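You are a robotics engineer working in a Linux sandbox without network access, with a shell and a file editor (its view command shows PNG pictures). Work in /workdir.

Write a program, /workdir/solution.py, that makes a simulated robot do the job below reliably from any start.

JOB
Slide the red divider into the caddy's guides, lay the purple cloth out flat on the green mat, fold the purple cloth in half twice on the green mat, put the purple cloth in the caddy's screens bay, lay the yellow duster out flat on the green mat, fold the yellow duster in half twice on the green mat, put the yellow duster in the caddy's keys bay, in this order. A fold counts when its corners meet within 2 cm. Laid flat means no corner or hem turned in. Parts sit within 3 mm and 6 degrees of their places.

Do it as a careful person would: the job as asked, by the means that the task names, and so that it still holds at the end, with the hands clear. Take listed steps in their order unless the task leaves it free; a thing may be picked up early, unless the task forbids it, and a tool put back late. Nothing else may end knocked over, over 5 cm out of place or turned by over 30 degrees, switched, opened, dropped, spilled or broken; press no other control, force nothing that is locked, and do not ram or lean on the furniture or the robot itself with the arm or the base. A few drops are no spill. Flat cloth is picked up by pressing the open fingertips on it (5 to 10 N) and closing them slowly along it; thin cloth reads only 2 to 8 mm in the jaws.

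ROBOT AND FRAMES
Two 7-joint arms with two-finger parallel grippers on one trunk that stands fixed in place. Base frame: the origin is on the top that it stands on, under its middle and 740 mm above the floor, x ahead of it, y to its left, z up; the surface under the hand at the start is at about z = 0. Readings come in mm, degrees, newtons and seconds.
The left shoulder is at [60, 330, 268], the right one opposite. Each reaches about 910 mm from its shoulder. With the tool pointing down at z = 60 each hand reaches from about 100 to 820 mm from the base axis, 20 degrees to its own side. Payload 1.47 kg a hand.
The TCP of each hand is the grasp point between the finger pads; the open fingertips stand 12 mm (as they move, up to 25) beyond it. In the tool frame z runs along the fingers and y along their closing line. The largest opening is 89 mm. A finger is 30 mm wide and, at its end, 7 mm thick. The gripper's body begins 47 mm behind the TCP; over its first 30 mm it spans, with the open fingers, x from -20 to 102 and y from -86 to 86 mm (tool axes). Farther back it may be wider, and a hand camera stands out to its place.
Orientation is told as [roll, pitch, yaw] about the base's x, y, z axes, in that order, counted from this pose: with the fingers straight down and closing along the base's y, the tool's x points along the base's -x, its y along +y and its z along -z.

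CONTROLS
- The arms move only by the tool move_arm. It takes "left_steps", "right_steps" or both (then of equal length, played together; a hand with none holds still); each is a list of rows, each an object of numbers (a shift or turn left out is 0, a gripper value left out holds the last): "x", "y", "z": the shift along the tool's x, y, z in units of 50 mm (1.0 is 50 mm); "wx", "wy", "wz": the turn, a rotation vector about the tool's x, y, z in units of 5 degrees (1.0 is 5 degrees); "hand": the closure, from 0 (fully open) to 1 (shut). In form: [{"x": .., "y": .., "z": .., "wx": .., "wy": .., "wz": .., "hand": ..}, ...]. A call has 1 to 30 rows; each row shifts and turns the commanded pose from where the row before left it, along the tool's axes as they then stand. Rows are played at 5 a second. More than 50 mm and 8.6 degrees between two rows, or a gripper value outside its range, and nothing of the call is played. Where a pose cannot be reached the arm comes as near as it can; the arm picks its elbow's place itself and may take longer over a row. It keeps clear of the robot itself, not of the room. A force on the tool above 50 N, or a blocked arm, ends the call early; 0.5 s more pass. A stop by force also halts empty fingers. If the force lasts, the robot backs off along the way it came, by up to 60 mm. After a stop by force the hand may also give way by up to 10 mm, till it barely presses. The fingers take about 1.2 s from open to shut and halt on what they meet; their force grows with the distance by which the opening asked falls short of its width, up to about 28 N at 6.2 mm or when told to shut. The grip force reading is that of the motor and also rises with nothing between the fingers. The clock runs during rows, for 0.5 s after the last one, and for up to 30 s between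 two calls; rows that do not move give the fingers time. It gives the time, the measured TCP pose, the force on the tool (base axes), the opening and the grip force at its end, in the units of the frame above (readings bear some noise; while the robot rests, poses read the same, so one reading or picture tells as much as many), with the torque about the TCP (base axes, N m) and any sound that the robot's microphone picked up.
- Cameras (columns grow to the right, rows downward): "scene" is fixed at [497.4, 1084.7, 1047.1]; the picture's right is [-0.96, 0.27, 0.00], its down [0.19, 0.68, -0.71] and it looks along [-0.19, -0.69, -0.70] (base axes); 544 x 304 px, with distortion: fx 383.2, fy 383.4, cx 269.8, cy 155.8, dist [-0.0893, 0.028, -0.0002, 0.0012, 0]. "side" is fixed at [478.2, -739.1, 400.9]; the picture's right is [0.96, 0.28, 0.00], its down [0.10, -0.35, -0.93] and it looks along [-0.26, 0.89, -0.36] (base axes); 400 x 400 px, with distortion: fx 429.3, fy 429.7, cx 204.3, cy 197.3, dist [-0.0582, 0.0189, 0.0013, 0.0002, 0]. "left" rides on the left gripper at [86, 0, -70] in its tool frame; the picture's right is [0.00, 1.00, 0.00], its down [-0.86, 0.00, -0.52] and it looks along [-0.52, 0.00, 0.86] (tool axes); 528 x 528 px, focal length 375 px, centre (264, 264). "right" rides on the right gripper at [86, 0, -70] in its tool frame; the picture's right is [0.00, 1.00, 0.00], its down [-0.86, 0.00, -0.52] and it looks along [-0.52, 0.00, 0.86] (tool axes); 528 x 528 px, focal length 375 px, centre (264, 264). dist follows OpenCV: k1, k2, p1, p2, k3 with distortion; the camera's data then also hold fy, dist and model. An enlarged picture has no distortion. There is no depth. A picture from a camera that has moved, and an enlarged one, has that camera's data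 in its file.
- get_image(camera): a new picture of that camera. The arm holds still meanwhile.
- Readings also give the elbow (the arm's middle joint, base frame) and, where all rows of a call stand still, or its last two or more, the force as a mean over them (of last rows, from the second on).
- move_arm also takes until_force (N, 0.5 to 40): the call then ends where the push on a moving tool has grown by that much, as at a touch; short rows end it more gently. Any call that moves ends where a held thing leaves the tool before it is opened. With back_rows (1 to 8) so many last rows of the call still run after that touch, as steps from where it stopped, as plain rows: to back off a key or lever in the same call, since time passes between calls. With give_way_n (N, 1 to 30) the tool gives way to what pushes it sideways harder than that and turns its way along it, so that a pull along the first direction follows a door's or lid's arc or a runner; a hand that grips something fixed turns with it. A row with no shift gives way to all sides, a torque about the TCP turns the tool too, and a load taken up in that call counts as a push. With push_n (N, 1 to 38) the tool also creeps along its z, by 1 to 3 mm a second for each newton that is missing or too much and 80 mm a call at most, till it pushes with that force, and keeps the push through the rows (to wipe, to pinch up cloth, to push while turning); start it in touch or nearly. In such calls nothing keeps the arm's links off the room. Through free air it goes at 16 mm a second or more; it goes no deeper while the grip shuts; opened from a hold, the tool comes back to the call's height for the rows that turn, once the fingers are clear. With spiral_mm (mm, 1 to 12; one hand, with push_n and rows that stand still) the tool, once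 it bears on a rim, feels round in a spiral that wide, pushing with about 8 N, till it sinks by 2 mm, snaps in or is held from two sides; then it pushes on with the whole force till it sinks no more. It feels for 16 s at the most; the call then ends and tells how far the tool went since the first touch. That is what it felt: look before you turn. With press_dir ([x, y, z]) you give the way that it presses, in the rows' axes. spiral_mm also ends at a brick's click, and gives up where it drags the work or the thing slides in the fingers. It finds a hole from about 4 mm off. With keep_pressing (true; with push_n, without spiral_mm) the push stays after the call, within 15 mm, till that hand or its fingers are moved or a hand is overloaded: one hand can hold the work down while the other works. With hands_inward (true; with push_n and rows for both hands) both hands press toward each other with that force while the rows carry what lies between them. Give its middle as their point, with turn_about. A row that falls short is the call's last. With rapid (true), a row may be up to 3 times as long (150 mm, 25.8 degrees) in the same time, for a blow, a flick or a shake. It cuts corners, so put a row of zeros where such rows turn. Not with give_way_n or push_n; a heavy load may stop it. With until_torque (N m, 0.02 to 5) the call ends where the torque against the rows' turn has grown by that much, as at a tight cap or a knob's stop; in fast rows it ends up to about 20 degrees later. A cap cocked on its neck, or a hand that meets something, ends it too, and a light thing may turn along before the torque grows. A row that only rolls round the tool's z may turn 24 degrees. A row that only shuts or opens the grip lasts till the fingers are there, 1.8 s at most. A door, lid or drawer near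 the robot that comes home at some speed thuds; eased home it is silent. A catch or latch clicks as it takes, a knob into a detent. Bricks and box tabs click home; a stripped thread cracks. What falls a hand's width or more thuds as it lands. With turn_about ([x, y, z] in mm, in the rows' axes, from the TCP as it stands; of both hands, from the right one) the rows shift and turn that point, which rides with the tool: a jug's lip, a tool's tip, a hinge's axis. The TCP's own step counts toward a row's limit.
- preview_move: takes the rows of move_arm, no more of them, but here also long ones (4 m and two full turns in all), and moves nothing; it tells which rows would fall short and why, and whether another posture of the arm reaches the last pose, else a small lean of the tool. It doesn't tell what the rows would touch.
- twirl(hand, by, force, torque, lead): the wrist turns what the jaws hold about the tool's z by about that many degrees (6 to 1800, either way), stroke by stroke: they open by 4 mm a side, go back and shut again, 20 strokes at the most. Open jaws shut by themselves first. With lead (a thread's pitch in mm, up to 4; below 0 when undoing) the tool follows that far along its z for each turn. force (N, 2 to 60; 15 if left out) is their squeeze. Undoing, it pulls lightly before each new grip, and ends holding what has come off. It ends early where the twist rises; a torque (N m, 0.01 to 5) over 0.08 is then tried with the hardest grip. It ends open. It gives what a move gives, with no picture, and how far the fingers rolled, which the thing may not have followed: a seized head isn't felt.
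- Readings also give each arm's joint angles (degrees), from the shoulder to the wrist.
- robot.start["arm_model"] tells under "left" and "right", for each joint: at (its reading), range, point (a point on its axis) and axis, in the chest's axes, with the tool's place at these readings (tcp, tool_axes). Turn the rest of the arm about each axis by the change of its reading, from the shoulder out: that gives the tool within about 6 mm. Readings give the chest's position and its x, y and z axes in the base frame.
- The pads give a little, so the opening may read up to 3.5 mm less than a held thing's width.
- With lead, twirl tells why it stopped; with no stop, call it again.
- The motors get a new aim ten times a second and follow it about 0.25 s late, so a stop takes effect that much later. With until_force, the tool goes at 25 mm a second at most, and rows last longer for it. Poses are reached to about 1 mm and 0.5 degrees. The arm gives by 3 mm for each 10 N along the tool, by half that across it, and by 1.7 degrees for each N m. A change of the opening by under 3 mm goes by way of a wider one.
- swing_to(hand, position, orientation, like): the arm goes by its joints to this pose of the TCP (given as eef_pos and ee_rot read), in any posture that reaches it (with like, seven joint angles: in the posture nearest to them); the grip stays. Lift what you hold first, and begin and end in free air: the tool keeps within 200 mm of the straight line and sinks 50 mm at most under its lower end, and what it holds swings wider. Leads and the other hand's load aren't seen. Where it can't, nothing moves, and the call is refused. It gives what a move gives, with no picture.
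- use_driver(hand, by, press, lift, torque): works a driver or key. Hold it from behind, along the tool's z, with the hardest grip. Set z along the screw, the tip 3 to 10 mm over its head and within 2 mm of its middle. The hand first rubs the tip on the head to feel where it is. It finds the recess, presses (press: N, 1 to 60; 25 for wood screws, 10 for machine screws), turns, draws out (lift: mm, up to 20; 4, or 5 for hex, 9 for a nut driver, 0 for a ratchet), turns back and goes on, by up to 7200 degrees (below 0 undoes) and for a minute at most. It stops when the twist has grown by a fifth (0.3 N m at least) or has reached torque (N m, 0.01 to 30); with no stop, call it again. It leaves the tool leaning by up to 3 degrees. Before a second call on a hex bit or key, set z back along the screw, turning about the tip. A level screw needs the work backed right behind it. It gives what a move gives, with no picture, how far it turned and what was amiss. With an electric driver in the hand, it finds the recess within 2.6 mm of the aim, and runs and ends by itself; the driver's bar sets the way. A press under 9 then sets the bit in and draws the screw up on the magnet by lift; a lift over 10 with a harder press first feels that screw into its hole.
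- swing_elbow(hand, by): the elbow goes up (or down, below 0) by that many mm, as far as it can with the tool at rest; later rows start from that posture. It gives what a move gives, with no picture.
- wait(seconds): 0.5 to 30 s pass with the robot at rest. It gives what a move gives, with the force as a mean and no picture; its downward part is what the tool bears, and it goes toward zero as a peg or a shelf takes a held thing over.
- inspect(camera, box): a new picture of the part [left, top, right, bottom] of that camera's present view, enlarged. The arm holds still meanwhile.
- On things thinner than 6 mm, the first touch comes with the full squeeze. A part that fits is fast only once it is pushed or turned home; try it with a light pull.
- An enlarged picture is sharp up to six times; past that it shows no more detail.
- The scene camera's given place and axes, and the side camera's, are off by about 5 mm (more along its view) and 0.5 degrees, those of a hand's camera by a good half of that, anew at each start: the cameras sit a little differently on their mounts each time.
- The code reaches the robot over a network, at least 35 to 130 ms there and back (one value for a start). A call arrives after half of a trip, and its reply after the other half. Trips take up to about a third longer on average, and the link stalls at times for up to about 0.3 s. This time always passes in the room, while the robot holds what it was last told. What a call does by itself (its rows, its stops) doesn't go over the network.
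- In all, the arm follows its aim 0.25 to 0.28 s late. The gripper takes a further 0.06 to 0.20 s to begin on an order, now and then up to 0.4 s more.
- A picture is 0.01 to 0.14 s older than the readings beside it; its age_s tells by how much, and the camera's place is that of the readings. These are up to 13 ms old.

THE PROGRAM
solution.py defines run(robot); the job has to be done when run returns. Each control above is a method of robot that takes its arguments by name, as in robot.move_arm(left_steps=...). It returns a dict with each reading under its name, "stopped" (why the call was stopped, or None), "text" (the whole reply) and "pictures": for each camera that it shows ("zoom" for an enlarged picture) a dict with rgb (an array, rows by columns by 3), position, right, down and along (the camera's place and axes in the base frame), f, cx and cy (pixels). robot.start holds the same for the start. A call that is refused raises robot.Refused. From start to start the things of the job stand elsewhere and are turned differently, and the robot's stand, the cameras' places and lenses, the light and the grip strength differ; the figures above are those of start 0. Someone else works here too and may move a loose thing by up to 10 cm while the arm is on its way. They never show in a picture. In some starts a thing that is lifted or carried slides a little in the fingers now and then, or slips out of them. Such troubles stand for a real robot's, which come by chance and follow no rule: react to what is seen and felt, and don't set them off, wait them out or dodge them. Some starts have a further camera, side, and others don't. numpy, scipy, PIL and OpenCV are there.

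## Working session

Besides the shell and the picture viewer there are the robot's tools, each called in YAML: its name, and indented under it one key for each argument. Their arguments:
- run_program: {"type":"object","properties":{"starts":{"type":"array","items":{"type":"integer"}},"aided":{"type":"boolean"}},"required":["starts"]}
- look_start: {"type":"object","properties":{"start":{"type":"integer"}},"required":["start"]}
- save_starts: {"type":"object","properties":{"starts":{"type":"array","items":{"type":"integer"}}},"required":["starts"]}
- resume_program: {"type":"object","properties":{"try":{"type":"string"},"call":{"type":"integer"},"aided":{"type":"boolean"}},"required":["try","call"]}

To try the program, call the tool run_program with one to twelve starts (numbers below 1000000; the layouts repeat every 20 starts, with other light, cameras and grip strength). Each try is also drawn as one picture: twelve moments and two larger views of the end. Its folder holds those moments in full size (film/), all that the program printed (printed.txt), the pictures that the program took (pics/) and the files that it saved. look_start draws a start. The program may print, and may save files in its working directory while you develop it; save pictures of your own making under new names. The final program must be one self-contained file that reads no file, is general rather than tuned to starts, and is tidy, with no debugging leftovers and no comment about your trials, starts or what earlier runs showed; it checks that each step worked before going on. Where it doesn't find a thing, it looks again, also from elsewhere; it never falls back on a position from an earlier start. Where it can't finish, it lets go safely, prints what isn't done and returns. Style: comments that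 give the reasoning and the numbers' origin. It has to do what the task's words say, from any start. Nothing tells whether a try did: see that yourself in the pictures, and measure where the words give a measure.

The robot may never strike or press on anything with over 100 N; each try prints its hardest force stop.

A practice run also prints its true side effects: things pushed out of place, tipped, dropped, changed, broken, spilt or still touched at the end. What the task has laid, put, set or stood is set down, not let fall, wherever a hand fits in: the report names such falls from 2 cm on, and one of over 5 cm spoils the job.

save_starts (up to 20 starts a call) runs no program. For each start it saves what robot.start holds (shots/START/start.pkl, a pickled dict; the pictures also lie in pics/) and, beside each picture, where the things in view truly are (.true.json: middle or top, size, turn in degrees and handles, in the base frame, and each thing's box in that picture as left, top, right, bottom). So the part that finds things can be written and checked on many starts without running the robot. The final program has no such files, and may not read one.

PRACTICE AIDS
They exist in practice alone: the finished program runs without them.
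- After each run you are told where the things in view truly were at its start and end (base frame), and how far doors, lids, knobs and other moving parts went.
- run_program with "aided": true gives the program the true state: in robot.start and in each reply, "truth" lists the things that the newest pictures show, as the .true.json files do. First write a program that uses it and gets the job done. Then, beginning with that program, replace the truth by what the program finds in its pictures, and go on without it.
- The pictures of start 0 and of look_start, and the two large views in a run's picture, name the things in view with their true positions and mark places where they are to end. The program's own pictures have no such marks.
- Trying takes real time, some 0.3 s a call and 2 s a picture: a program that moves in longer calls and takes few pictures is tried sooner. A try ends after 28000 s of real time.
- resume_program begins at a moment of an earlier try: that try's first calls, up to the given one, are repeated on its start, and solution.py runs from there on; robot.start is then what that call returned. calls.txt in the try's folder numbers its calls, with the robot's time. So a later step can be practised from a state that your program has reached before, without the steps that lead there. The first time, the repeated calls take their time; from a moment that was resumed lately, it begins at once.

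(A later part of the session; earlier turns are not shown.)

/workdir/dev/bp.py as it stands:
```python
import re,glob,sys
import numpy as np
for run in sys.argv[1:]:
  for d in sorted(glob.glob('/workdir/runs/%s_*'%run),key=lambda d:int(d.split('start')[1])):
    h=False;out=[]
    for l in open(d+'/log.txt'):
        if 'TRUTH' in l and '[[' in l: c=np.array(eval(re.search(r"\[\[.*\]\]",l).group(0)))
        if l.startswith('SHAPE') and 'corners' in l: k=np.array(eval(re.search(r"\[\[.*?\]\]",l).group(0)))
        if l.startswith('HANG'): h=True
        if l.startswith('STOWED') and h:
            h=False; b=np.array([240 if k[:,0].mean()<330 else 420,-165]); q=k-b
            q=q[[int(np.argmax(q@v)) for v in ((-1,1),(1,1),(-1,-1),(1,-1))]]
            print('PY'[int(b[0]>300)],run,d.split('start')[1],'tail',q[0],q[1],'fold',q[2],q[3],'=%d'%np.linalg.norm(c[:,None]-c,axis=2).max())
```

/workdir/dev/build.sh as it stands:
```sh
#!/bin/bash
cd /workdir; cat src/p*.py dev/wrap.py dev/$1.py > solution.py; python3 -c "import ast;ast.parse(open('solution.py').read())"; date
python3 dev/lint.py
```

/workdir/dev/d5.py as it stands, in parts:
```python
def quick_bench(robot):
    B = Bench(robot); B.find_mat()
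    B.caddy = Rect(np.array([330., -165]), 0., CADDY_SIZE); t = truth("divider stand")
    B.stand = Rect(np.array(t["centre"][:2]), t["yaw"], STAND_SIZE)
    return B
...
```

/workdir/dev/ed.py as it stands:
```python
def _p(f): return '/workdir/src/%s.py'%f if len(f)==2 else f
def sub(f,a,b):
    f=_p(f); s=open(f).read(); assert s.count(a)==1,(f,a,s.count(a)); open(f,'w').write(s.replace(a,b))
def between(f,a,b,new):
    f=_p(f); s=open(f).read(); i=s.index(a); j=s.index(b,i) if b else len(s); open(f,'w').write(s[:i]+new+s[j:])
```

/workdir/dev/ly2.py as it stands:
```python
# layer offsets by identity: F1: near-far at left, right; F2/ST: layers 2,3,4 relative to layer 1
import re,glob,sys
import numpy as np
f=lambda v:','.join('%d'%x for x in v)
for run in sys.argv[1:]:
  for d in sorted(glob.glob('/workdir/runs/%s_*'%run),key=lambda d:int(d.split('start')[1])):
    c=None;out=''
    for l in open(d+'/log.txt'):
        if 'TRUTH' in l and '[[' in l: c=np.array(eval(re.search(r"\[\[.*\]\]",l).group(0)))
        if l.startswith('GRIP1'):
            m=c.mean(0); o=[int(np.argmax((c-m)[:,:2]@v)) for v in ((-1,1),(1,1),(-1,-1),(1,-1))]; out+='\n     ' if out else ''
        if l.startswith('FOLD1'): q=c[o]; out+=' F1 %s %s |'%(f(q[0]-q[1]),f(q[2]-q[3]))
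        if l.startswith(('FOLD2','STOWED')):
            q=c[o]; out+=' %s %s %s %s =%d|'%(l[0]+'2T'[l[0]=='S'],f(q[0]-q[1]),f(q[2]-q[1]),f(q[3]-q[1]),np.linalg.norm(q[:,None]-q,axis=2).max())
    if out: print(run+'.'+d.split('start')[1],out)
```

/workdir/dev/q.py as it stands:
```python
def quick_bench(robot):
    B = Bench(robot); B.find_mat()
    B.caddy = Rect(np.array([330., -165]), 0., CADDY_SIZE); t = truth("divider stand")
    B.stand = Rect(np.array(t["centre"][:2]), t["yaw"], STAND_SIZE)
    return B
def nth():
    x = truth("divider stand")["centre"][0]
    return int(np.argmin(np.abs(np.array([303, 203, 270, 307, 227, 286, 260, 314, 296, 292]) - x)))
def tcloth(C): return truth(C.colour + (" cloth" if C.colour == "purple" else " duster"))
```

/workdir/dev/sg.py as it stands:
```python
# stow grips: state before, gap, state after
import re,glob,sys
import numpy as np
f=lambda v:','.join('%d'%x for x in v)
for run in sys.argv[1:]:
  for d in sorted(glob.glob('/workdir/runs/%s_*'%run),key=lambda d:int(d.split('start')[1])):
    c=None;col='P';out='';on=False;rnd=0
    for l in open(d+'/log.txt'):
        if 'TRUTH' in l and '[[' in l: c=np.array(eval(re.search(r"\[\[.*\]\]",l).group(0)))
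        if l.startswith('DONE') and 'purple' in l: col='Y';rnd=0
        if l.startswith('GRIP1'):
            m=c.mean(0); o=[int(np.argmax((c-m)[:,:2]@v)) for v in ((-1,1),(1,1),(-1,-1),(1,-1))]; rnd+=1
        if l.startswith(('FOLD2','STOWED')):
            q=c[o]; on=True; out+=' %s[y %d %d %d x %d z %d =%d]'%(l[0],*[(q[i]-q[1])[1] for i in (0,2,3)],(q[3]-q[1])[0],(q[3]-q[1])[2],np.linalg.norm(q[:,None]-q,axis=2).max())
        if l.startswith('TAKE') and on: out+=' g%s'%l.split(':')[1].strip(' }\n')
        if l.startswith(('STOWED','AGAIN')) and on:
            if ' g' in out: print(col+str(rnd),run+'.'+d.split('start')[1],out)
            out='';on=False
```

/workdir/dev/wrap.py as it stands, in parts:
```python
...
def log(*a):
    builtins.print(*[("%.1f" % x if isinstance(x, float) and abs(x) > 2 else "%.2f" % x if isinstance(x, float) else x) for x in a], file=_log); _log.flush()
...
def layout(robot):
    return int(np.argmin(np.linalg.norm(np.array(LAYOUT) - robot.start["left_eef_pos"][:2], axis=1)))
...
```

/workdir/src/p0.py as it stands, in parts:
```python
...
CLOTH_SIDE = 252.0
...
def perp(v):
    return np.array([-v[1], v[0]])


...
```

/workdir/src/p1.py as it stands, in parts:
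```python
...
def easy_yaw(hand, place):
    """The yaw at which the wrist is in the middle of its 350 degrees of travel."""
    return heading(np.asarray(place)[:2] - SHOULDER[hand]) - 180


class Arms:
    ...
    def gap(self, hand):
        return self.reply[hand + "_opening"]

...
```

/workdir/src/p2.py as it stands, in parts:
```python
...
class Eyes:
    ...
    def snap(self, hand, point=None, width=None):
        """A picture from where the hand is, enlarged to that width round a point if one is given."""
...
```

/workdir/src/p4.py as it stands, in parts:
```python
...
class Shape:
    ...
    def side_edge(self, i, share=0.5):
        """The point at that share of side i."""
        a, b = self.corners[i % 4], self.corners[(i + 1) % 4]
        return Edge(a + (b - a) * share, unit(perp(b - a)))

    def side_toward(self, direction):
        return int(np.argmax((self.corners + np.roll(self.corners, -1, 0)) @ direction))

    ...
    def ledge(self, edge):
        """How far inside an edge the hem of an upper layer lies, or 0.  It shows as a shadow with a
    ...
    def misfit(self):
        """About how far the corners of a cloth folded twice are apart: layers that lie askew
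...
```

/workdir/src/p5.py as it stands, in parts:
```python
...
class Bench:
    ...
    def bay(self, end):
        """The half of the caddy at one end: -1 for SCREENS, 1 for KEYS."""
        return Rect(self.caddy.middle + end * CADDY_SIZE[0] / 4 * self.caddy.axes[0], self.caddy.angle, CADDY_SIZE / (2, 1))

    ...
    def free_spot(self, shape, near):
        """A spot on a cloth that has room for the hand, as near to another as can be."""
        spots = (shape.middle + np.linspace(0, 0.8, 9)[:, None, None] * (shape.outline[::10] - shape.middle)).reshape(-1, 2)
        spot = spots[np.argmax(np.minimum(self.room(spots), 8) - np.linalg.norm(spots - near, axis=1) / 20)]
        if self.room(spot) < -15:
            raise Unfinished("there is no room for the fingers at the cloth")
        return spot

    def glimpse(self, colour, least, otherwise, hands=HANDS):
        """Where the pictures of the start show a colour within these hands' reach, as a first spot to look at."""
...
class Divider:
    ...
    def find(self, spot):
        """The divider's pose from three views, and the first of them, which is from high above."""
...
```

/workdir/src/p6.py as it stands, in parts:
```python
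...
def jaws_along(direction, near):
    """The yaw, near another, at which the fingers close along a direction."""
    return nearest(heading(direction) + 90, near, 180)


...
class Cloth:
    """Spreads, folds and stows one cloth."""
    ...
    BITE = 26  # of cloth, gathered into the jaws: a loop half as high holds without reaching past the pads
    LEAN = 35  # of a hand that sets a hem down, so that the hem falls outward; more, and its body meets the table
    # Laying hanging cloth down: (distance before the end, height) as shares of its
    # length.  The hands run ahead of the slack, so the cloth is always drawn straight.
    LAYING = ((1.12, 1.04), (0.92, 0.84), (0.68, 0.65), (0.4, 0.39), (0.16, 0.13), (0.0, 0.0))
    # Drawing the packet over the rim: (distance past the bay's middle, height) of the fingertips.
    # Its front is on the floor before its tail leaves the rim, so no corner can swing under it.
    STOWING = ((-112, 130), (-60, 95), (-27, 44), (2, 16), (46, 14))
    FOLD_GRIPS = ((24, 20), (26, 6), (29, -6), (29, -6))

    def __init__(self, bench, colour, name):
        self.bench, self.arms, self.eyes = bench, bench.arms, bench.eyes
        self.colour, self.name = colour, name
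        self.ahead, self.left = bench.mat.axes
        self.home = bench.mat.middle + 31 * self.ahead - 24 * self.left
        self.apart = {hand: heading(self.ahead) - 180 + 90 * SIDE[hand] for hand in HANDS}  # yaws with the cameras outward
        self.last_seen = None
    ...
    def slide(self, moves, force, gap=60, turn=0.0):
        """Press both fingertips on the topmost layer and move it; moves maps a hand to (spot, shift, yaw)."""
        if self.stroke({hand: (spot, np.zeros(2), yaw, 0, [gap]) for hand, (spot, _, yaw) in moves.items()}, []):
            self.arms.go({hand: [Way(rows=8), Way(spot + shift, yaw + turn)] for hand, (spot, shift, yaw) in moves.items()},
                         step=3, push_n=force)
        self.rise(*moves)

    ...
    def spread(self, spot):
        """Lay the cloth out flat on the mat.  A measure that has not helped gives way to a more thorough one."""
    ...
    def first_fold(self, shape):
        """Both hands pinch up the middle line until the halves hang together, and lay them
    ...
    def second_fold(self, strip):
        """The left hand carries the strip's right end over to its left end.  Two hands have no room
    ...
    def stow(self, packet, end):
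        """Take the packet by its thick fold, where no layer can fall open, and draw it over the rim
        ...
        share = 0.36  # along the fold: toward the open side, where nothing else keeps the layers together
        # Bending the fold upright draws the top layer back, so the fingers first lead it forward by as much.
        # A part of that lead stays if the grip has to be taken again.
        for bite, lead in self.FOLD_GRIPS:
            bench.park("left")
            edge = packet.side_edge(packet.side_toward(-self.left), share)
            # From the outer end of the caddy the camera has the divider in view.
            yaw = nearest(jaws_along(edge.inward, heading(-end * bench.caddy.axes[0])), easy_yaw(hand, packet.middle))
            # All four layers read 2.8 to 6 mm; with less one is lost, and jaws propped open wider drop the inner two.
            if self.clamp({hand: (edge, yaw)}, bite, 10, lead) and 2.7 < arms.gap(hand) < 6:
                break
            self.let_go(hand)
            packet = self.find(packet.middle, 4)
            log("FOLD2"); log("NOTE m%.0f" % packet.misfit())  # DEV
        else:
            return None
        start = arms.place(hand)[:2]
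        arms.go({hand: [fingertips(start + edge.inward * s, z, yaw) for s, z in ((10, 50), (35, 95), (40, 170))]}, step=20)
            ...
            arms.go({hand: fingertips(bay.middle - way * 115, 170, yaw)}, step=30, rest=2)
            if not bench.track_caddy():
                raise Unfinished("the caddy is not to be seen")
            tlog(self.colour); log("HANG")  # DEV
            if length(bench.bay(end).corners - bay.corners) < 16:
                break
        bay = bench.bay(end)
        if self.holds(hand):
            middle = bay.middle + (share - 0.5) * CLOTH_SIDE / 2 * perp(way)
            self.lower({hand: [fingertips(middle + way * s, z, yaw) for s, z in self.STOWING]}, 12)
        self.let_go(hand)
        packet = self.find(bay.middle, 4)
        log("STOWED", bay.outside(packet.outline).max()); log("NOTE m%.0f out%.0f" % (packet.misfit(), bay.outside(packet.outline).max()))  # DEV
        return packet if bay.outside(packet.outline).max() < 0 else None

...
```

```bash
cd /workdir && cat > /tmp/e.py <<'E'
exec(open('dev/ed.py').read())
sub('p6','((24, 20), (26, 6), (29, -6), (29, -6))','((21, 20), (24, 4), (27, -6), (27, -6))')
sub('p6','and 2.7 < arms.gap(hand) < 6:','and 2.35 < arms.gap(hand) < 6:')
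sub('p6','All four layers read 2.8 to 6 mm','All four layers read 2.4 to 6 mm')
sub('p6','''            middle = bay.middle + (share - 0.5) * CLOTH_SIDE / 2 * perp(way)
''','''            # The packet swings half way back under the hand, which holds it off its middle.
            middle = bay.middle + (share - 0.5) * CLOTH_SIDE / 4 * perp(way)
''')
E
python3 /tmp/e.py && cat > dev/b17.py <<'E'
def dev_run(robot):
    n = layout(robot) % 12
    B = quick_bench(robot); B.track_caddy = lambda: B.eyes.snap("right")
    colour, end = ("yellow", 1) if n % 3 else ("purple", -1)
    lead = 27 if n < 8 else 8
    force = (4.5, 8)[n % 2]
    log("OPT", colour, lead, force)
    C = Cloth(B, colour, colour)
    C.FOLD_GRIPS = ((21, lead),) + C.FOLD_GRIPS[1:]
    packet = C.second_fold(C.first_fold(C.spread(B.glimpse(colour, 4000, C.home))))
    packet = C.stow(packet, end)
    for i in range(3):
        edges = [packet.side_edge(packet.side_toward(d), s) for d, s in ((C.left, 0.75), (-C.ahead, 0.25))]
        short = [packet.ledge(e) for e in edges]
        log("NOTE short", *short)
        if i == 2: break
        spot = B.free_spot(packet, packet.middle + 40 * (C.left - C.ahead))
        shift = -edges[0].inward * (max(short[0], 6) + 5 + 4 * i) - edges[1].inward * short[1] * (short[1] > 9)
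        C.slide({"right": (spot, shift, jaws_along(C.left, easy_yaw("right", spot)))}, force, 14)
        packet = C.find(packet.middle, 4); log("STOWED"); log("NOTE m%.0f" % packet.misfit())
    log("DONE")
E
cat dev/q.py dev/b17.py > dev/d5.py; dev/build.sh d5
```

```text
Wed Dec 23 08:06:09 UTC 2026
attr? suppress 240
attr? swing_to 241
attr? from_matrix 484
attr? from_matrix 238
attr? from_matrix 190
unused ['nth', 'tcloth']
```

run_program:
  starts: [20,21,22,23,24,25,26,27,28,29,30,31]
  aided: true

```text
start 20: the program ran to its end; ended at 354 s after 143 calls; force stops 0; side effects: none; picture: runs/075_start20/film.png
truly, at the start (base frame, mm): red divider middle [303.0, -27.0, 34.0], turned -1.0 degrees; purple cloth middle [249.0, 497.0, 20.0], its own corners [[263.0, 506.0, 1.0], [242.0, 410.0, 1.0], [243.0, 420.0, 2.0], [193.0, 580.0, 1.0]], 21% lying open; green mat top [320.0, 190.0, 2.0], turned 90.0 degrees; caddy's screens bay top [240.0, -165.0, 4.0], turned -90.0 degrees; yellow duster middle [456.0, 494.0, 20.0], its own corners [[497.0, 484.0, 1.0], [463.0, 382.0, 1.0], [393.0, 466.0, 38.0], [493.0, 584.0, 1.0]], 28% lying open; caddy's keys bay top [420.0, -165.0, 4.0], turned -90.0 degrees; divider stand middle [303.0, -27.0, 11.0], turned -1.0 degrees; cleaning caddy middle [330.0, -165.0, 23.0], turned -90.0 degrees
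truly, at the end (base frame, mm): red divider middle [303.0, -27.0, 34.0], turned -1.0 degrees; purple cloth middle [240.0, -146.0, 9.0], its own corners [[184.0, -91.0, 5.0], [184.0, -78.0, 5.0], [187.0, -78.0, 18.0], [194.0, -122.0, 5.0]], 24% lying open; green mat top [320.0, 190.0, 2.0], turned 90.0 degrees; caddy's screens bay top [240.0, -165.0, 4.0], turned -90.0 degrees; yellow duster middle [456.0, 494.0, 20.0], its own corners [[497.0, 484.0, 1.0], [463.0, 382.0, 1.0], [393.0, 466.0, 38.0], [493.0, 584.0, 1.0]], 28% lying open; caddy's keys bay top [420.0, -165.0, 4.0], turned -90.0 degrees; cleaning caddy middle [330.0, -165.0, 23.0], turned -90.0 degrees; divider stand middle [303.0, -27.0, 11.0], turned -1.0 degrees; lead plug middle [188.0, -398.0, 7.0], turned 0.0 degrees; lead plug middle [260.0, -408.0, 7.0], turned 0.0 degrees; lead plug middle [296.0, -428.0, 7.0], turned 0.0 degrees; lead plug middle [224.0, -448.0, 7.0], turned 0.0 degrees; lead plug middle [152.0, -458.0, 7.0], turned 0.0 degrees

start 21: the program ran to its end; ended at 341 s after 144 calls; force stops 0; side effects: none; picture: runs/075_start21/film.png
truly, at the start (base frame, mm): red divider middle [203.0, -25.0, 34.0], turned -8.0 degrees; purple cloth middle [248.0, 497.0, 20.0], its own corners [[263.0, 506.0, 1.0], [242.0, 410.0, 1.0], [242.0, 420.0, 2.0], [193.0, 580.0, 1.0]], 21% lying open; green mat top [320.0, 190.0, 2.0], turned 90.0 degrees; caddy's screens bay top [240.0, -165.0, 4.0], turned -90.0 degrees; yellow duster middle [456.0, 494.0, 20.0], its own corners [[497.0, 484.0, 1.0], [463.0, 382.0, 1.0], [393.0, 466.0, 38.0], [493.0, 584.0, 1.0]], 28% lying open; caddy's keys bay top [420.0, -165.0, 4.0], turned -90.0 degrees; cleaning caddy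 middle [330.0, -165.0, 23.0], turned -90.0 degrees; divider stand middle [203.0, -25.0, 11.0], turned -8.0 degrees
truly, at the end (base frame, mm): red divider middle [203.0, -25.0, 34.0], turned -8.0 degrees; purple cloth middle [248.0, 497.0, 20.0], its own corners [[263.0, 506.0, 1.0], [242.0, 410.0, 1.0], [242.0, 420.0, 2.0], [193.0, 580.0, 1.0]], 21% lying open; green mat top [320.0, 190.0, 2.0], turned 90.0 degrees; caddy's screens bay top [240.0, -165.0, 4.0], turned -90.0 degrees; yellow duster middle [425.0, -139.0, 8.0], its own corners [[367.0, -78.0, 6.0], [370.0, -78.0, 5.0], [359.0, -89.0, 22.0], [371.0, -78.0, 20.0]], 26% lying open; caddy's keys bay top [420.0, -165.0, 4.0], turned -90.0 degrees; cleaning caddy middle [330.0, -165.0, 23.0], turned -90.0 degrees; divider stand middle [203.0, -25.0, 11.0], turned -8.0 degrees; lead plug middle [260.0, -408.0, 7.0], turned 0.0 degrees; lead plug middle [296.0, -428.0, 7.0], turned 0.0 degrees; lead plug middle [188.0, -398.0, 7.0], turned 0.0 degrees

start 22: the program ran to its end; ended at 364 s after 150 calls; force stops 0; side effects: none; picture: runs/075_start22/film.png
truly, at the start (base frame, mm): red divider middle [270.0, -32.0, 34.0], turned -4.0 degrees; purple cloth middle [248.0, 497.0, 20.0], its own corners [[263.0, 506.0, 1.0], [242.0, 410.0, 1.0], [242.0, 420.0, 2.0], [193.0, 580.0, 1.0]], 21% lying open; green mat top [320.0, 190.0, 2.0], turned 90.0 degrees; caddy's screens bay top [240.0, -165.0, 4.0], turned -90.0 degrees; yellow duster middle [456.0, 494.0, 20.0], its own corners [[497.0, 484.0, 1.0], [463.0, 382.0, 1.0], [393.0, 466.0, 38.0], [493.0, 584.0, 1.0]], 28% lying open; caddy's keys bay top [420.0, -165.0, 4.0], turned -90.0 degrees; divider stand middle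 [270.0, -32.0, 11.0], turned -4.0 degrees; cleaning caddy middle [330.0, -165.0, 23.0], turned -90.0 degrees
truly, at the end (base frame, mm): red divider middle [270.0, -32.0, 34.0], turned -4.0 degrees; purple cloth middle [241.0, -138.0, 7.0], its own corners [[185.0, -78.0, 5.0], [178.0, -78.0, 16.0], [178.0, -79.0, 17.0], [187.0, -78.0, 5.0]], 25% lying open; green mat top [320.0, 190.0, 2.0], turned 90.0 degrees; caddy's screens bay top [240.0, -165.0, 4.0], turned -90.0 degrees; yellow duster middle [456.0, 494.0, 20.0], its own corners [[497.0, 484.0, 1.0], [463.0, 382.0, 1.0], [393.0, 466.0, 38.0], [493.0, 584.0, 1.0]], 28% lying open; cleaning caddy middle [330.0, -165.0, 23.0], turned -90.0 degrees; divider stand middle [270.0, -32.0, 11.0], turned -4.0 degrees; lead plug middle [188.0, -398.0, 7.0], turned 0.0 degrees; lead plug middle [260.0, -408.0, 7.0], turned 0.0 degrees; lead plug middle [296.0, -428.0, 7.0], turned 0.0 degrees; lead plug middle [224.0, -448.0, 7.0], turned 0.0 degrees; lead plug middle [152.0, -458.0, 7.0], turned 0.0 degrees

start 23: the program ran to its end; ended at 334 s after 144 calls; force stops 0; side effects: none; picture: runs/075_start23/film.png
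truly, at the start (base frame, mm): red divider middle [307.0, -29.0, 34.0], turned 1.0 degrees; purple cloth middle [248.0, 497.0, 20.0], its own corners [[263.0, 506.0, 1.0], [242.0, 410.0, 1.0], [242.0, 420.0, 2.0], [193.0, 580.0, 1.0]], 21% lying open; green mat top [320.0, 190.0, 2.0], turned 90.0 degrees; caddy's screens bay top [240.0, -165.0, 4.0], turned -90.0 degrees; yellow duster middle [456.0, 494.0, 20.0], its own corners [[497.0, 484.0, 1.0], [463.0, 382.0, 1.0], [393.0, 466.0, 38.0], [493.0, 584.0, 1.0]], 28% lying open; caddy's keys bay top [420.0, -165.0, 4.0], turned -90.0 degrees; divider stand middle [307.0, -29.0, 11.0], turned 1.0 degrees; cleaning caddy middle [330.0, -165.0, 23.0], turned -90.0 degrees
truly, at the end (base frame, mm): red divider middle [307.0, -29.0, 34.0], turned 1.0 degrees; purple cloth middle [248.0, 497.0, 20.0], its own corners [[263.0, 506.0, 1.0], [242.0, 410.0, 1.0], [242.0, 420.0, 2.0], [193.0, 580.0, 1.0]], 21% lying open; green mat top [320.0, 190.0, 2.0], turned 90.0 degrees; caddy's screens bay top [240.0, -165.0, 4.0], turned -90.0 degrees; yellow duster middle [413.0, -145.0, 8.0], its own corners [[342.0, -94.0, 8.0], [344.0, -98.0, 5.0], [351.0, -97.0, 21.0], [348.0, -90.0, 14.0]], 26% lying open; caddy's keys bay top [420.0, -165.0, 4.0], turned -90.0 degrees; cleaning caddy middle [330.0, -165.0, 23.0], turned -90.0 degrees; divider stand middle [307.0, -29.0, 11.0], turned 1.0 degrees; lead plug middle [260.0, -408.0, 7.0], turned 0.0 degrees; lead plug middle [296.0, -428.0, 7.0], turned 0.0 degrees; lead plug middle [188.0, -398.0, 7.0], turned 0.0 degrees

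start 24: the program ran to its end; ended at 435 s after 183 calls; force stops 0; side effects: none; picture: runs/075_start24/film.png
truly, at the start (base frame, mm): red divider middle [227.0, -31.0, 34.0], turned 3.0 degrees; purple cloth middle [248.0, 497.0, 20.0], its own corners [[263.0, 506.0, 1.0], [242.0, 410.0, 1.0], [242.0, 420.0, 2.0], [193.0, 580.0, 1.0]], 21% lying open; green mat top [320.0, 190.0, 2.0], turned 90.0 degrees; caddy's screens bay top [240.0, -165.0, 4.0], turned -90.0 degrees; yellow duster middle [456.0, 494.0, 20.0], its own corners [[497.0, 484.0, 1.0], [463.0, 382.0, 1.0], [393.0, 466.0, 38.0], [493.0, 584.0, 1.0]], 28% lying open; caddy's keys bay top [420.0, -165.0, 4.0], turned -90.0 degrees; divider stand middle [227.0, -31.0, 11.0], turned 3.0 degrees; cleaning caddy middle [330.0, -165.0, 23.0], turned -90.0 degrees
truly, at the end (base frame, mm): red divider middle [227.0, -31.0, 34.0], turned 3.0 degrees; purple cloth middle [248.0, 497.0, 20.0], its own corners [[263.0, 506.0, 1.0], [242.0, 410.0, 1.0], [242.0, 420.0, 2.0], [193.0, 580.0, 1.0]], 21% lying open; green mat top [320.0, 190.0, 2.0], turned 90.0 degrees; caddy's screens bay top [240.0, -165.0, 4.0], turned -90.0 degrees; yellow duster middle [427.0, -129.0, 9.0], its own corners [[367.0, -78.0, 8.0], [370.0, -79.0, 5.0], [363.0, -82.0, 22.0], [369.0, -81.0, 36.0]], 24% lying open; caddy's keys bay top [420.0, -165.0, 4.0], turned -90.0 degrees; cleaning caddy middle [330.0, -165.0, 23.0], turned -90.0 degrees; divider stand middle [227.0, -31.0, 11.0], turned 3.0 degrees; lead plug middle [260.0, -408.0, 7.0], turned 0.0 degrees; lead plug middle [296.0, -428.0, 7.0], turned 0.0 degrees

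start 25: the program ran to its end; ended at 370 s after 152 calls; force stops 0; side effects: none; picture: runs/075_start25/film.png
truly, at the start (base frame, mm): red divider middle [286.0, -30.0, 34.0], turned -1.0 degrees; purple cloth middle [249.0, 497.0, 20.0], its own corners [[263.0, 506.0, 1.0], [242.0, 410.0, 1.0], [243.0, 420.0, 2.0], [193.0, 580.0, 1.0]], 21% lying open; green mat top [320.0, 190.0, 2.0], turned 90.0 degrees; caddy's screens bay top [240.0, -165.0, 4.0], turned -90.0 degrees; yellow duster middle [456.0, 494.0, 20.0], its own corners [[497.0, 484.0, 1.0], [463.0, 382.0, 1.0], [393.0, 466.0, 38.0], [493.0, 584.0, 1.0]], 28% lying open; caddy's keys bay top [420.0, -165.0, 4.0], turned -90.0 degrees; divider stand middle [286.0, -30.0, 11.0], turned -1.0 degrees; cleaning caddy middle [330.0, -165.0, 23.0], turned -90.0 degrees
truly, at the end (base frame, mm): red divider middle [286.0, -30.0, 34.0], turned -1.0 degrees; purple cloth middle [249.0, 497.0, 20.0], its own corners [[263.0, 506.0, 1.0], [242.0, 410.0, 1.0], [243.0, 420.0, 2.0], [193.0, 580.0, 1.0]], 21% lying open; green mat top [320.0, 190.0, 2.0], turned 90.0 degrees; caddy's screens bay top [240.0, -165.0, 4.0], turned -90.0 degrees; yellow duster middle [421.0, -120.0, 9.0], its own corners [[358.0, -78.0, 9.0], [366.0, -82.0, 5.0], [359.0, -126.0, 15.0], [358.0, -104.0, 12.0]], 21% lying open; caddy's keys bay top [420.0, -165.0, 4.0], turned -90.0 degrees; cleaning caddy middle [330.0, -165.0, 23.0], turned -90.0 degrees; divider stand middle [286.0, -30.0, 11.0], turned -1.0 degrees; lead plug middle [260.0, -408.0, 7.0], turned 0.0 degrees; lead plug middle [296.0, -428.0, 7.0], turned 0.0 degrees; lead plug middle [188.0, -398.0, 7.0], turned 0.0 degrees

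start 26: the program ran to its end; ended at 338 s after 137 calls; force stops 0; side effects: none; picture: runs/075_start26/film.png
truly, at the start (base frame, mm): red divider middle [260.0, -25.0, 34.0], turned -7.0 degrees; purple cloth middle [249.0, 497.0, 20.0], its own corners [[263.0, 506.0, 1.0], [242.0, 410.0, 1.0], [243.0, 420.0, 2.0], [193.0, 580.0, 1.0]], 21% lying open; green mat top [320.0, 190.0, 2.0], turned 90.0 degrees; caddy's screens bay top [240.0, -165.0, 4.0], turned -90.0 degrees; yellow duster middle [456.0, 494.0, 20.0], its own corners [[497.0, 484.0, 1.0], [463.0, 382.0, 1.0], [393.0, 466.0, 38.0], [493.0, 584.0, 1.0]], 28% lying open; caddy's keys bay top [420.0, -165.0, 4.0], turned -90.0 degrees; divider stand middle [260.0, -25.0, 11.0], turned -7.0 degrees; cleaning caddy middle [330.0, -165.0, 23.0], turned -90.0 degrees
truly, at the end (base frame, mm): red divider middle [260.0, -25.0, 34.0], turned -7.0 degrees; purple cloth middle [238.0, -139.0, 7.0], its own corners [[177.0, -78.0, 5.0], [177.0, -78.0, 14.0], [171.0, -87.0, 14.0], [179.0, -82.0, 5.0]], 26% lying open; green mat top [320.0, 190.0, 2.0], turned 90.0 degrees; caddy's screens bay top [240.0, -165.0, 4.0], turned -90.0 degrees; yellow duster middle [456.0, 494.0, 20.0], its own corners [[497.0, 484.0, 1.0], [463.0, 382.0, 1.0], [393.0, 466.0, 38.0], [493.0, 584.0, 1.0]], 28% lying open; caddy's keys bay top [420.0, -165.0, 4.0], turned -90.0 degrees; cleaning caddy middle [330.0, -165.0, 23.0], turned -90.0 degrees; divider stand middle [260.0, -25.0, 11.0], turned -7.0 degrees; lead plug middle [188.0, -398.0, 7.0], turned 0.0 degrees; lead plug middle [260.0, -408.0, 7.0], turned 0.0 degrees; lead plug middle [296.0, -428.0, 7.0], turned 0.0 degrees; lead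 plug middle [224.0, -448.0, 7.0], turned 0.0 degrees; lead plug middle [152.0, -458.0, 7.0], turned 0.0 degrees

start 27: the program ran to its end; ended at 346 s after 143 calls; force stops 0; side effects: none; picture: runs/075_start27/film.png
truly, at the start (base frame, mm): red divider middle [314.0, -27.0, 34.0], turned -2.0 degrees; purple cloth middle [248.0, 497.0, 20.0], its own corners [[263.0, 506.0, 1.0], [242.0, 410.0, 1.0], [242.0, 420.0, 2.0], [193.0, 580.0, 1.0]], 21% lying open; green mat top [320.0, 190.0, 2.0], turned 90.0 degrees; caddy's screens bay top [240.0, -165.0, 4.0], turned -90.0 degrees; yellow duster middle [456.0, 494.0, 20.0], its own corners [[497.0, 484.0, 1.0], [463.0, 382.0, 1.0], [393.0, 466.0, 38.0], [493.0, 584.0, 1.0]], 28% lying open; caddy's keys bay top [420.0, -165.0, 4.0], turned -90.0 degrees; divider stand middle [314.0, -27.0, 11.0], turned -2.0 degrees; cleaning caddy middle [330.0, -165.0, 23.0], turned -90.0 degrees
truly, at the end (base frame, mm): red divider middle [314.0, -27.0, 34.0], turned -2.0 degrees; purple cloth middle [247.0, -143.0, 7.0], its own corners [[189.0, -78.0, 5.0], [195.0, -78.0, 15.0], [190.0, -86.0, 16.0], [193.0, -81.0, 5.0]], 25% lying open; green mat top [320.0, 190.0, 2.0], turned 90.0 degrees; caddy's screens bay top [240.0, -165.0, 4.0], turned -90.0 degrees; yellow duster middle [456.0, 494.0, 20.0], its own corners [[497.0, 484.0, 1.0], [463.0, 382.0, 1.0], [393.0, 466.0, 38.0], [493.0, 584.0, 1.0]], 28% lying open; caddy's keys bay top [420.0, -165.0, 4.0], turned -90.0 degrees; cleaning caddy middle [330.0, -165.0, 23.0], turned -90.0 degrees; divider stand middle [314.0, -27.0, 11.0], turned -2.0 degrees; lead plug middle [188.0, -398.0, 7.0], turned 0.0 degrees; lead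 plug middle [260.0, -408.0, 7.0], turned 0.0 degrees; lead plug middle [296.0, -428.0, 7.0], turned 0.0 degrees; lead plug middle [224.0, -448.0, 7.0], turned 0.0 degrees; lead plug middle [152.0, -458.0, 7.0], turned 0.0 degrees

start 28: the program ran to its end; ended at 510 s after 206 calls; force stops 0; side effects: none; picture: runs/075_start28/film.png
truly, at the start (base frame, mm): red divider middle [296.0, -26.0, 34.0], turned -4.0 degrees; purple cloth middle [248.0, 497.0, 20.0], its own corners [[263.0, 506.0, 1.0], [242.0, 410.0, 1.0], [242.0, 420.0, 2.0], [193.0, 580.0, 1.0]], 21% lying open; green mat top [320.0, 190.0, 2.0], turned 90.0 degrees; caddy's screens bay top [240.0, -165.0, 4.0], turned -90.0 degrees; yellow duster middle [456.0, 494.0, 20.0], its own corners [[497.0, 484.0, 1.0], [463.0, 382.0, 1.0], [393.0, 466.0, 38.0], [493.0, 584.0, 1.0]], 28% lying open; caddy's keys bay top [420.0, -165.0, 4.0], turned -90.0 degrees; divider stand middle [296.0, -26.0, 11.0], turned -4.0 degrees; cleaning caddy middle [330.0, -165.0, 23.0], turned -90.0 degrees
truly, at the end (base frame, mm): red divider middle [296.0, -26.0, 34.0], turned -4.0 degrees; purple cloth middle [229.0, -144.0, 8.0], its own corners [[183.0, -80.0, 18.0], [181.0, -78.0, 10.0], [166.0, -78.0, 5.0], [167.0, -87.0, 7.0]], 26% lying open; green mat top [320.0, 190.0, 2.0], turned 90.0 degrees; caddy's screens bay top [240.0, -165.0, 4.0], turned -90.0 degrees; yellow duster middle [456.0, 494.0, 20.0], its own corners [[497.0, 484.0, 1.0], [463.0, 382.0, 1.0], [393.0, 466.0, 38.0], [493.0, 584.0, 1.0]], 28% lying open; caddy's keys bay top [420.0, -165.0, 4.0], turned -90.0 degrees; cleaning caddy middle [330.0, -165.0, 23.0], turned -90.0 degrees; divider stand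 middle [296.0, -26.0, 11.0], turned -4.0 degrees; lead plug middle [188.0, -398.0, 7.0], turned 0.0 degrees; lead plug middle [260.0, -408.0, 7.0], turned 0.0 degrees; lead plug middle [296.0, -428.0, 7.0], turned 0.0 degrees; lead plug middle [224.0, -448.0, 7.0], turned 0.0 degrees; lead plug middle [152.0, -458.0, 7.0], turned 0.0 degrees

start 29: the program ran to its end; ended at 457 s after 193 calls; force stops 0; side effects: none; picture: runs/075_start29/film.png
truly, at the start (base frame, mm): red divider middle [292.0, -31.0, 34.0], turned 5.0 degrees; purple cloth middle [249.0, 497.0, 20.0], its own corners [[263.0, 506.0, 1.0], [242.0, 410.0, 1.0], [243.0, 420.0, 2.0], [193.0, 580.0, 1.0]], 21% lying open; green mat top [320.0, 190.0, 2.0], turned 90.0 degrees; caddy's screens bay top [240.0, -165.0, 4.0], turned -90.0 degrees; yellow duster middle [456.0, 494.0, 20.0], its own corners [[497.0, 484.0, 1.0], [463.0, 382.0, 1.0], [393.0, 466.0, 38.0], [493.0, 584.0, 1.0]], 28% lying open; caddy's keys bay top [420.0, -165.0, 4.0], turned -90.0 degrees; divider stand middle [292.0, -31.0, 11.0], turned 5.0 degrees; cleaning caddy middle [330.0, -165.0, 23.0], turned -90.0 degrees
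truly, at the end (base frame, mm): red divider middle [292.0, -31.0, 34.0], turned 5.0 degrees; purple cloth middle [249.0, 497.0, 20.0], its own corners [[263.0, 506.0, 1.0], [242.0, 410.0, 1.0], [243.0, 420.0, 2.0], [193.0, 580.0, 1.0]], 21% lying open; green mat top [320.0, 190.0, 2.0], turned 90.0 degrees; caddy's screens bay top [240.0, -165.0, 4.0], turned -90.0 degrees; yellow duster middle [414.0, -141.0, 8.0], its own corners [[347.0, -89.0, 5.0], [348.0, -84.0, 16.0], [349.0, -86.0, 18.0], [352.0, -91.0, 5.0]], 24% lying open; caddy's keys bay top [420.0, -165.0, 4.0], turned -90.0 degrees; cleaning caddy middle [330.0, -165.0, 23.0], turned -90.0 degrees; divider stand middle [292.0, -31.0, 11.0], turned 5.0 degrees; lead plug middle [260.0, -408.0, 7.0], turned 0.0 degrees; lead plug middle [296.0, -428.0, 7.0], turned 0.0 degrees

start 30: the program ran to its end; ended at 358 s after 148 calls; force stops 0; side effects: none; picture: runs/075_start30/film.png
truly, at the start (base frame, mm): red divider middle [285.0, -29.0, 34.0], turned -6.0 degrees; purple cloth middle [248.0, 497.0, 20.0], its own corners [[263.0, 506.0, 1.0], [242.0, 410.0, 1.0], [242.0, 420.0, 2.0], [193.0, 580.0, 1.0]], 21% lying open; green mat top [320.0, 190.0, 2.0], turned 90.0 degrees; caddy's screens bay top [240.0, -165.0, 4.0], turned -90.0 degrees; yellow duster middle [456.0, 494.0, 20.0], its own corners [[497.0, 484.0, 1.0], [463.0, 382.0, 1.0], [393.0, 466.0, 38.0], [493.0, 584.0, 1.0]], 28% lying open; caddy's keys bay top [420.0, -165.0, 4.0], turned -90.0 degrees; divider stand middle [285.0, -29.0, 11.0], turned -6.0 degrees; cleaning caddy middle [330.0, -165.0, 23.0], turned -90.0 degrees
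truly, at the end (base frame, mm): red divider middle [285.0, -29.0, 34.0], turned -6.0 degrees; purple cloth middle [248.0, 497.0, 20.0], its own corners [[263.0, 506.0, 1.0], [242.0, 410.0, 1.0], [242.0, 420.0, 2.0], [193.0, 580.0, 1.0]], 21% lying open; green mat top [320.0, 190.0, 2.0], turned 90.0 degrees; caddy's screens bay top [240.0, -165.0, 4.0], turned -90.0 degrees; yellow duster middle [419.0, -144.0, 7.0], its own corners [[357.0, -83.0, 7.0], [361.0, -91.0, 5.0], [349.0, -96.0, 13.0], [357.0, -84.0, 13.0]], 26% lying open; caddy's keys bay top [420.0, -165.0, 4.0], turned -90.0 degrees; cleaning caddy middle [330.0, -165.0, 23.0], turned -90.0 degrees; divider stand middle [285.0, -29.0, 11.0], turned -6.0 degrees; lead plug middle [260.0, -408.0, 7.0], turned 0.0 degrees; lead plug middle [296.0, -428.0, 7.0], turned 0.0 degrees; lead plug middle [188.0, -398.0, 7.0], turned 0.0 degrees

start 31: the program ran to its end; ended at 347 s after 147 calls; force stops 0; side effects: none; picture: runs/075_start31/film.png
truly, at the start (base frame, mm): red divider middle [230.0, -26.0, 34.0], turned -6.0 degrees; purple cloth middle [249.0, 497.0, 20.0], its own corners [[263.0, 506.0, 1.0], [242.0, 410.0, 1.0], [243.0, 420.0, 2.0], [193.0, 580.0, 1.0]], 21% lying open; green mat top [320.0, 190.0, 2.0], turned 90.0 degrees; caddy's screens bay top [240.0, -165.0, 4.0], turned -90.0 degrees; yellow duster middle [456.0, 494.0, 20.0], its own corners [[497.0, 484.0, 1.0], [463.0, 382.0, 1.0], [393.0, 466.0, 38.0], [493.0, 584.0, 1.0]], 28% lying open; caddy's keys bay top [420.0, -165.0, 4.0], turned -90.0 degrees; divider stand middle [230.0, -26.0, 11.0], turned -6.0 degrees; cleaning caddy middle [330.0, -165.0, 23.0], turned -90.0 degrees
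truly, at the end (base frame, mm): red divider middle [230.0, -26.0, 34.0], turned -6.0 degrees; purple cloth middle [249.0, 497.0, 20.0], its own corners [[263.0, 506.0, 1.0], [242.0, 410.0, 1.0], [243.0, 420.0, 2.0], [193.0, 580.0, 1.0]], 21% lying open; green mat top [320.0, 190.0, 2.0], turned 90.0 degrees; caddy's screens bay top [240.0, -165.0, 4.0], turned -90.0 degrees; yellow duster middle [425.0, -142.0, 7.0], its own corners [[370.0, -78.0, 7.0], [373.0, -79.0, 5.0], [365.0, -84.0, 20.0], [365.0, -79.0, 15.0]], 26% lying open; caddy's keys bay top [420.0, -165.0, 4.0], turned -90.0 degrees; cleaning caddy middle [330.0, -165.0, 23.0], turned -90.0 degrees; divider stand middle [230.0, -26.0, 11.0], turned -6.0 degrees; lead plug middle [260.0, -408.0, 7.0], turned 0.0 degrees; lead plug middle [296.0, -428.0, 7.0], turned 0.0 degrees; lead plug middle [188.0, -398.0, 7.0], turned 0.0 degrees
```

```bash
cd /workdir && python3 dev/sum.py 075 | sed 's/ D .*FLAT//'; python3 dev/sg.py 075 | cut -c1-150; python3 dev/ly2.py 075 | sed 's/F1.*F2[^|]*|//'; python3 dev/bp.py 075 | cut -c1-70
```

```text
20 purple 27 4.5 x S207 F1:6 over 3.0 2.00 miss3,2 lack14 i i i F2:25 m34 (35) ST:52 m22 out-16 short 0 0 ST:53 m23 short 0 0 ST:46 m16 short 6.0 0 | T645
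21 yellow 27 4.5 S217 F1:13 over 2.00 2.00 miss2,3 lack18 i i i F2:16 m10 (39) ST:23 m24 out-15 short 6.0 0 ST:23 m24 short 6.0 0 ST:23 m24 short 6.0 0 | T594
22 purple 27 8 S209 F1:2 over 4.0 0.00 miss3,2 lack15 i i i F2:10 m10 (34) ST:13 m19 out-18 short 0 0 ST:14 m19 short 0 0 ST:15 m19 short 6.0 0 | T647
23 yellow 27 4.5 S215 F1:17 over 5.0 2.00 miss4,3 lack15 i i i F2:14 m9 (46) ST:18 m15 out-15 short 7.5 7.0 ST:17 m15 short 6.5 7.0 ST:17 m15 short 6.5 7.0 | T563
24 yellow 8 8 S212 F1:13 over 5.0 0.00 miss2,3 lack10 i i i F2:15 m17 F2:19 m22 (27) ST:16 m15 out-18 short 13.5 0 ST:17 m15 short 13.5 0 ST:31 m43 short 7.5 0 | T716
25 yellow 27 8 S209 F1:17 over 5.0 2.00 miss13,2 lack20 i i i F2:15 m10 (28) ST:69 m32 out-22 short 21.5 0 ST:69 m31 short 21.5 0 ST:48 m54 short 52.0 0 | T639
26 purple 27 4.5 S210 F1:7 over 2.00 0.00 miss4,4 lack19 i i i F2:11 m9 (32) ST:13 m18 out-20 short 6.5 0 ST:12 m19 short 6.5 0 ST:14 m19 short 6.5 0 | T602
27 purple 27 4.5 !#84 S210 F1:7 over 2.00 0.00 miss4,2 lack14 i i i F2:11 m8 (50) ST:12 m9 out-15 short 6.0 0 ST:14 m10 short 6.0 0 ST:13 m10 short 6.0 0 | T616
28 purple 27 4.5 S213 F1:6 over 4.0 4.0 miss3,2 lack13 i i i F2:13 m16 (26) ST:21 m30 out-3 short 0 12.0 ST:21 m27 short 0 11.0 ST:21 m26 short 6.0 11.0 | T787
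29 yellow 27 4.5 !#133 S206 F1:5 over 4.0 0.00 miss11,4 lack23 i i i F2:19 m14 (25) ST:14 m7 out-18 short 6.5 0 ST:14 m6 short 6.5 0 ST:14 m10 short 7.0 0 | T770
30 yellow 27 8 S213 F1:13 over 4.0 5.0 miss2,2 lack16 i i i F2:10 m9 (52) ST:15 m22 out-18 short 7.0 0 ST:16 m22 short 6.5 0 ST:16 m22 short 6.5 0 | T614
31 yellow 27 4.5 S215 F1:18 over 5.0 4.0 miss3,4 lack16 i i i F2:15 m7 (37) ST:17 m16 out-14 short 0 0 ST:17 m16 short 0 0 ST:17 m16 short 0 0 | T646
P1 075.20  F[y 12 13 25 x 0 z 0 =25] g3.4 S[y 31 52 49 x -10 z 7 =52]
P1 075.21  F[y 6 5 -2 x -2 z 14 =16] g3.1 S[y 1 0 -13 x -13 z 15 =23]
P1 075.22  F[y 3 2 -2 x -3 z 9 =10] g3.8 S[y 3 2 0 x -11 z 8 =13]
P1 075.23  F[y 6 6 -3 x -2 z 14 =14] g3.2 S[y 5 9 -2 x 8 z 17 =18]
P1 075.24  F[y 3 7 -6 x 0 z 6 =15] g8.4 F[y 9 16 4 x 4 z 6 =19] g2.9 S[y 1 -2 -14 x -7 z 6 =16]
P1 075.25  F[y 14 14 15 x 3 z 4 =15] g3.1 S[y 4 -37 -65 x -4 z 9 =69]
P1 075.26  F[y 4 8 3 x 1 z 9 =11] g3.4 S[y 4 4 -6 x -8 z 8 =13]
P1 075.27  F[y 4 7 1 x 5 z 10 =11] g3.0 S[y 4 4 -5 x -4 z 10 =12]
P1 075.28  F[y 8 11 -1 x 3 z 9 =13] g3.7 S[y 11 11 8 x 16 z 11 =21]
P1 075.29  F[y 9 16 14 x 5 z 9 =19] g3.2 S[y 2 8 6 x -4 z 12 =14]
P1 075.30  F[y 10 7 4 x -1 z 10 =10] g3.1 S[y 7 6 -6 x -12 z 8 =15]
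P1 075.31  F[y 5 5 -1 x -1 z 15 =15] g3.2 S[y 1 0 -5 x -8 z 15 =17]
075.20   ST -11,31,0 -6,52,4 -10,49,7 =52| ST -11,31,0 -9,53,0 -8,49,8 =53| ST -10,31,0 -10,44,0 -7,44,13 =46|
075.21   ST -4,1,1 -1,0,10 -13,-13,15 =23| ST -3,1,1 -1,0,10 -13,-12,15 =23| ST -3,0,1 1,0,15 -11,-11,17 =23|
075.22   ST -3,3,0 -11,2,6 -11,0,8 =13| ST -3,3,0 -10,2,7 -11,0,9 =14| ST -2,0,0 -9,0,11 -9,-1,12 =15|
075.23   ST -2,5,3 3,9,9 8,-2,17 =18| ST -2,5,3 3,9,9 7,1,16 =17| ST -2,4,3 4,8,9 7,1,16 =17|
075.24   ST -2,1,9 -2,-2,15 -7,-14,6 =16| ST -2,1,9 -2,-2,15 -7,-15,7 =17| ST -3,1,3 -1,-2,31 -7,-3,17 =31|
075.25   ST -8,4,11 -7,-37,13 -4,-65,9 =69| ST -8,4,10 -6,-38,11 -4,-65,11 =69| ST -8,4,4 -8,-22,7 -7,-44,10 =48|
075.26   ST -2,4,1 -2,4,7 -8,-6,8 =13| ST -2,4,1 -2,4,7 -8,-5,8 =12| ST -2,4,0 -2,4,9 -8,-5,9 =14|
075.27   ST -4,4,1 2,4,8 -4,-5,10 =12| ST -4,4,1 3,4,8 -3,-6,11 =14| ST -4,3,0 2,3,10 -3,-5,11 =13|
075.28   ST 0,11,0 15,11,2 16,8,11 =21| ST 0,11,0 15,11,2 16,8,11 =21| ST -1,9,-2 14,9,3 16,7,11 =21|
075.29   ST -5,2,0 -4,8,10 -4,6,12 =14| ST -5,2,0 -4,8,10 -4,6,13 =14| ST -5,2,0 -4,7,11 -3,5,13 =14|
075.30   ST -5,7,3 -5,6,8 -12,-6,8 =15| ST -4,8,3 -4,7,8 -12,-5,8 =16| ST -4,8,2 -4,7,8 -12,-5,8 =16|
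075.31   ST -2,1,4 -8,0,11 -8,-5,15 =17| ST -3,2,3 -8,0,10 -8,-4,15 =17| ST -3,1,2 -8,0,10 -8,-5,15 =17|
P 075 20 tail [-57  71] [68 73] fold [-63 -57] [ 63 -65] =52
Y 075 21 tail [-65  63] [75 66] fold [-53 -63] [ 69 -62] =23
P 075 22 tail [-66  64] [73 70] fold [-59 -62] [ 67 -58] =13
Y 075 23 tail [-78  48] [57 67] fold [-55 -71] [ 69 -62] =18
Y 075 24 tail [-60  66] [73 63] fold [-56 -59] [ 69 -62] =16
Y 075 25 tail [-67  55] [63 61] fold [-57 -66] [ 67 -60] =69
P 075 26 tail [-72  60] [65 70] fold [-55 -67] [ 68 -58] =13
P 075 27 tail [-55  64] [77 57] fold [-58 -64] [ 65 -71] =12
P 075 28 tail [-54  63] [88 51] fold [-58 -56] [ 68 -71] =21
Y 075 29 tail [-71  55] [58 73] fold [-55 -65] [ 68 -55] =14
Y 075 30 tail [-71  57] [64 66] fold [-55 -73] [ 68 -63] =15
Y 075 31 tail [-58  64] [79 62] fold [-58 -62] [ 66 -61] =17
```

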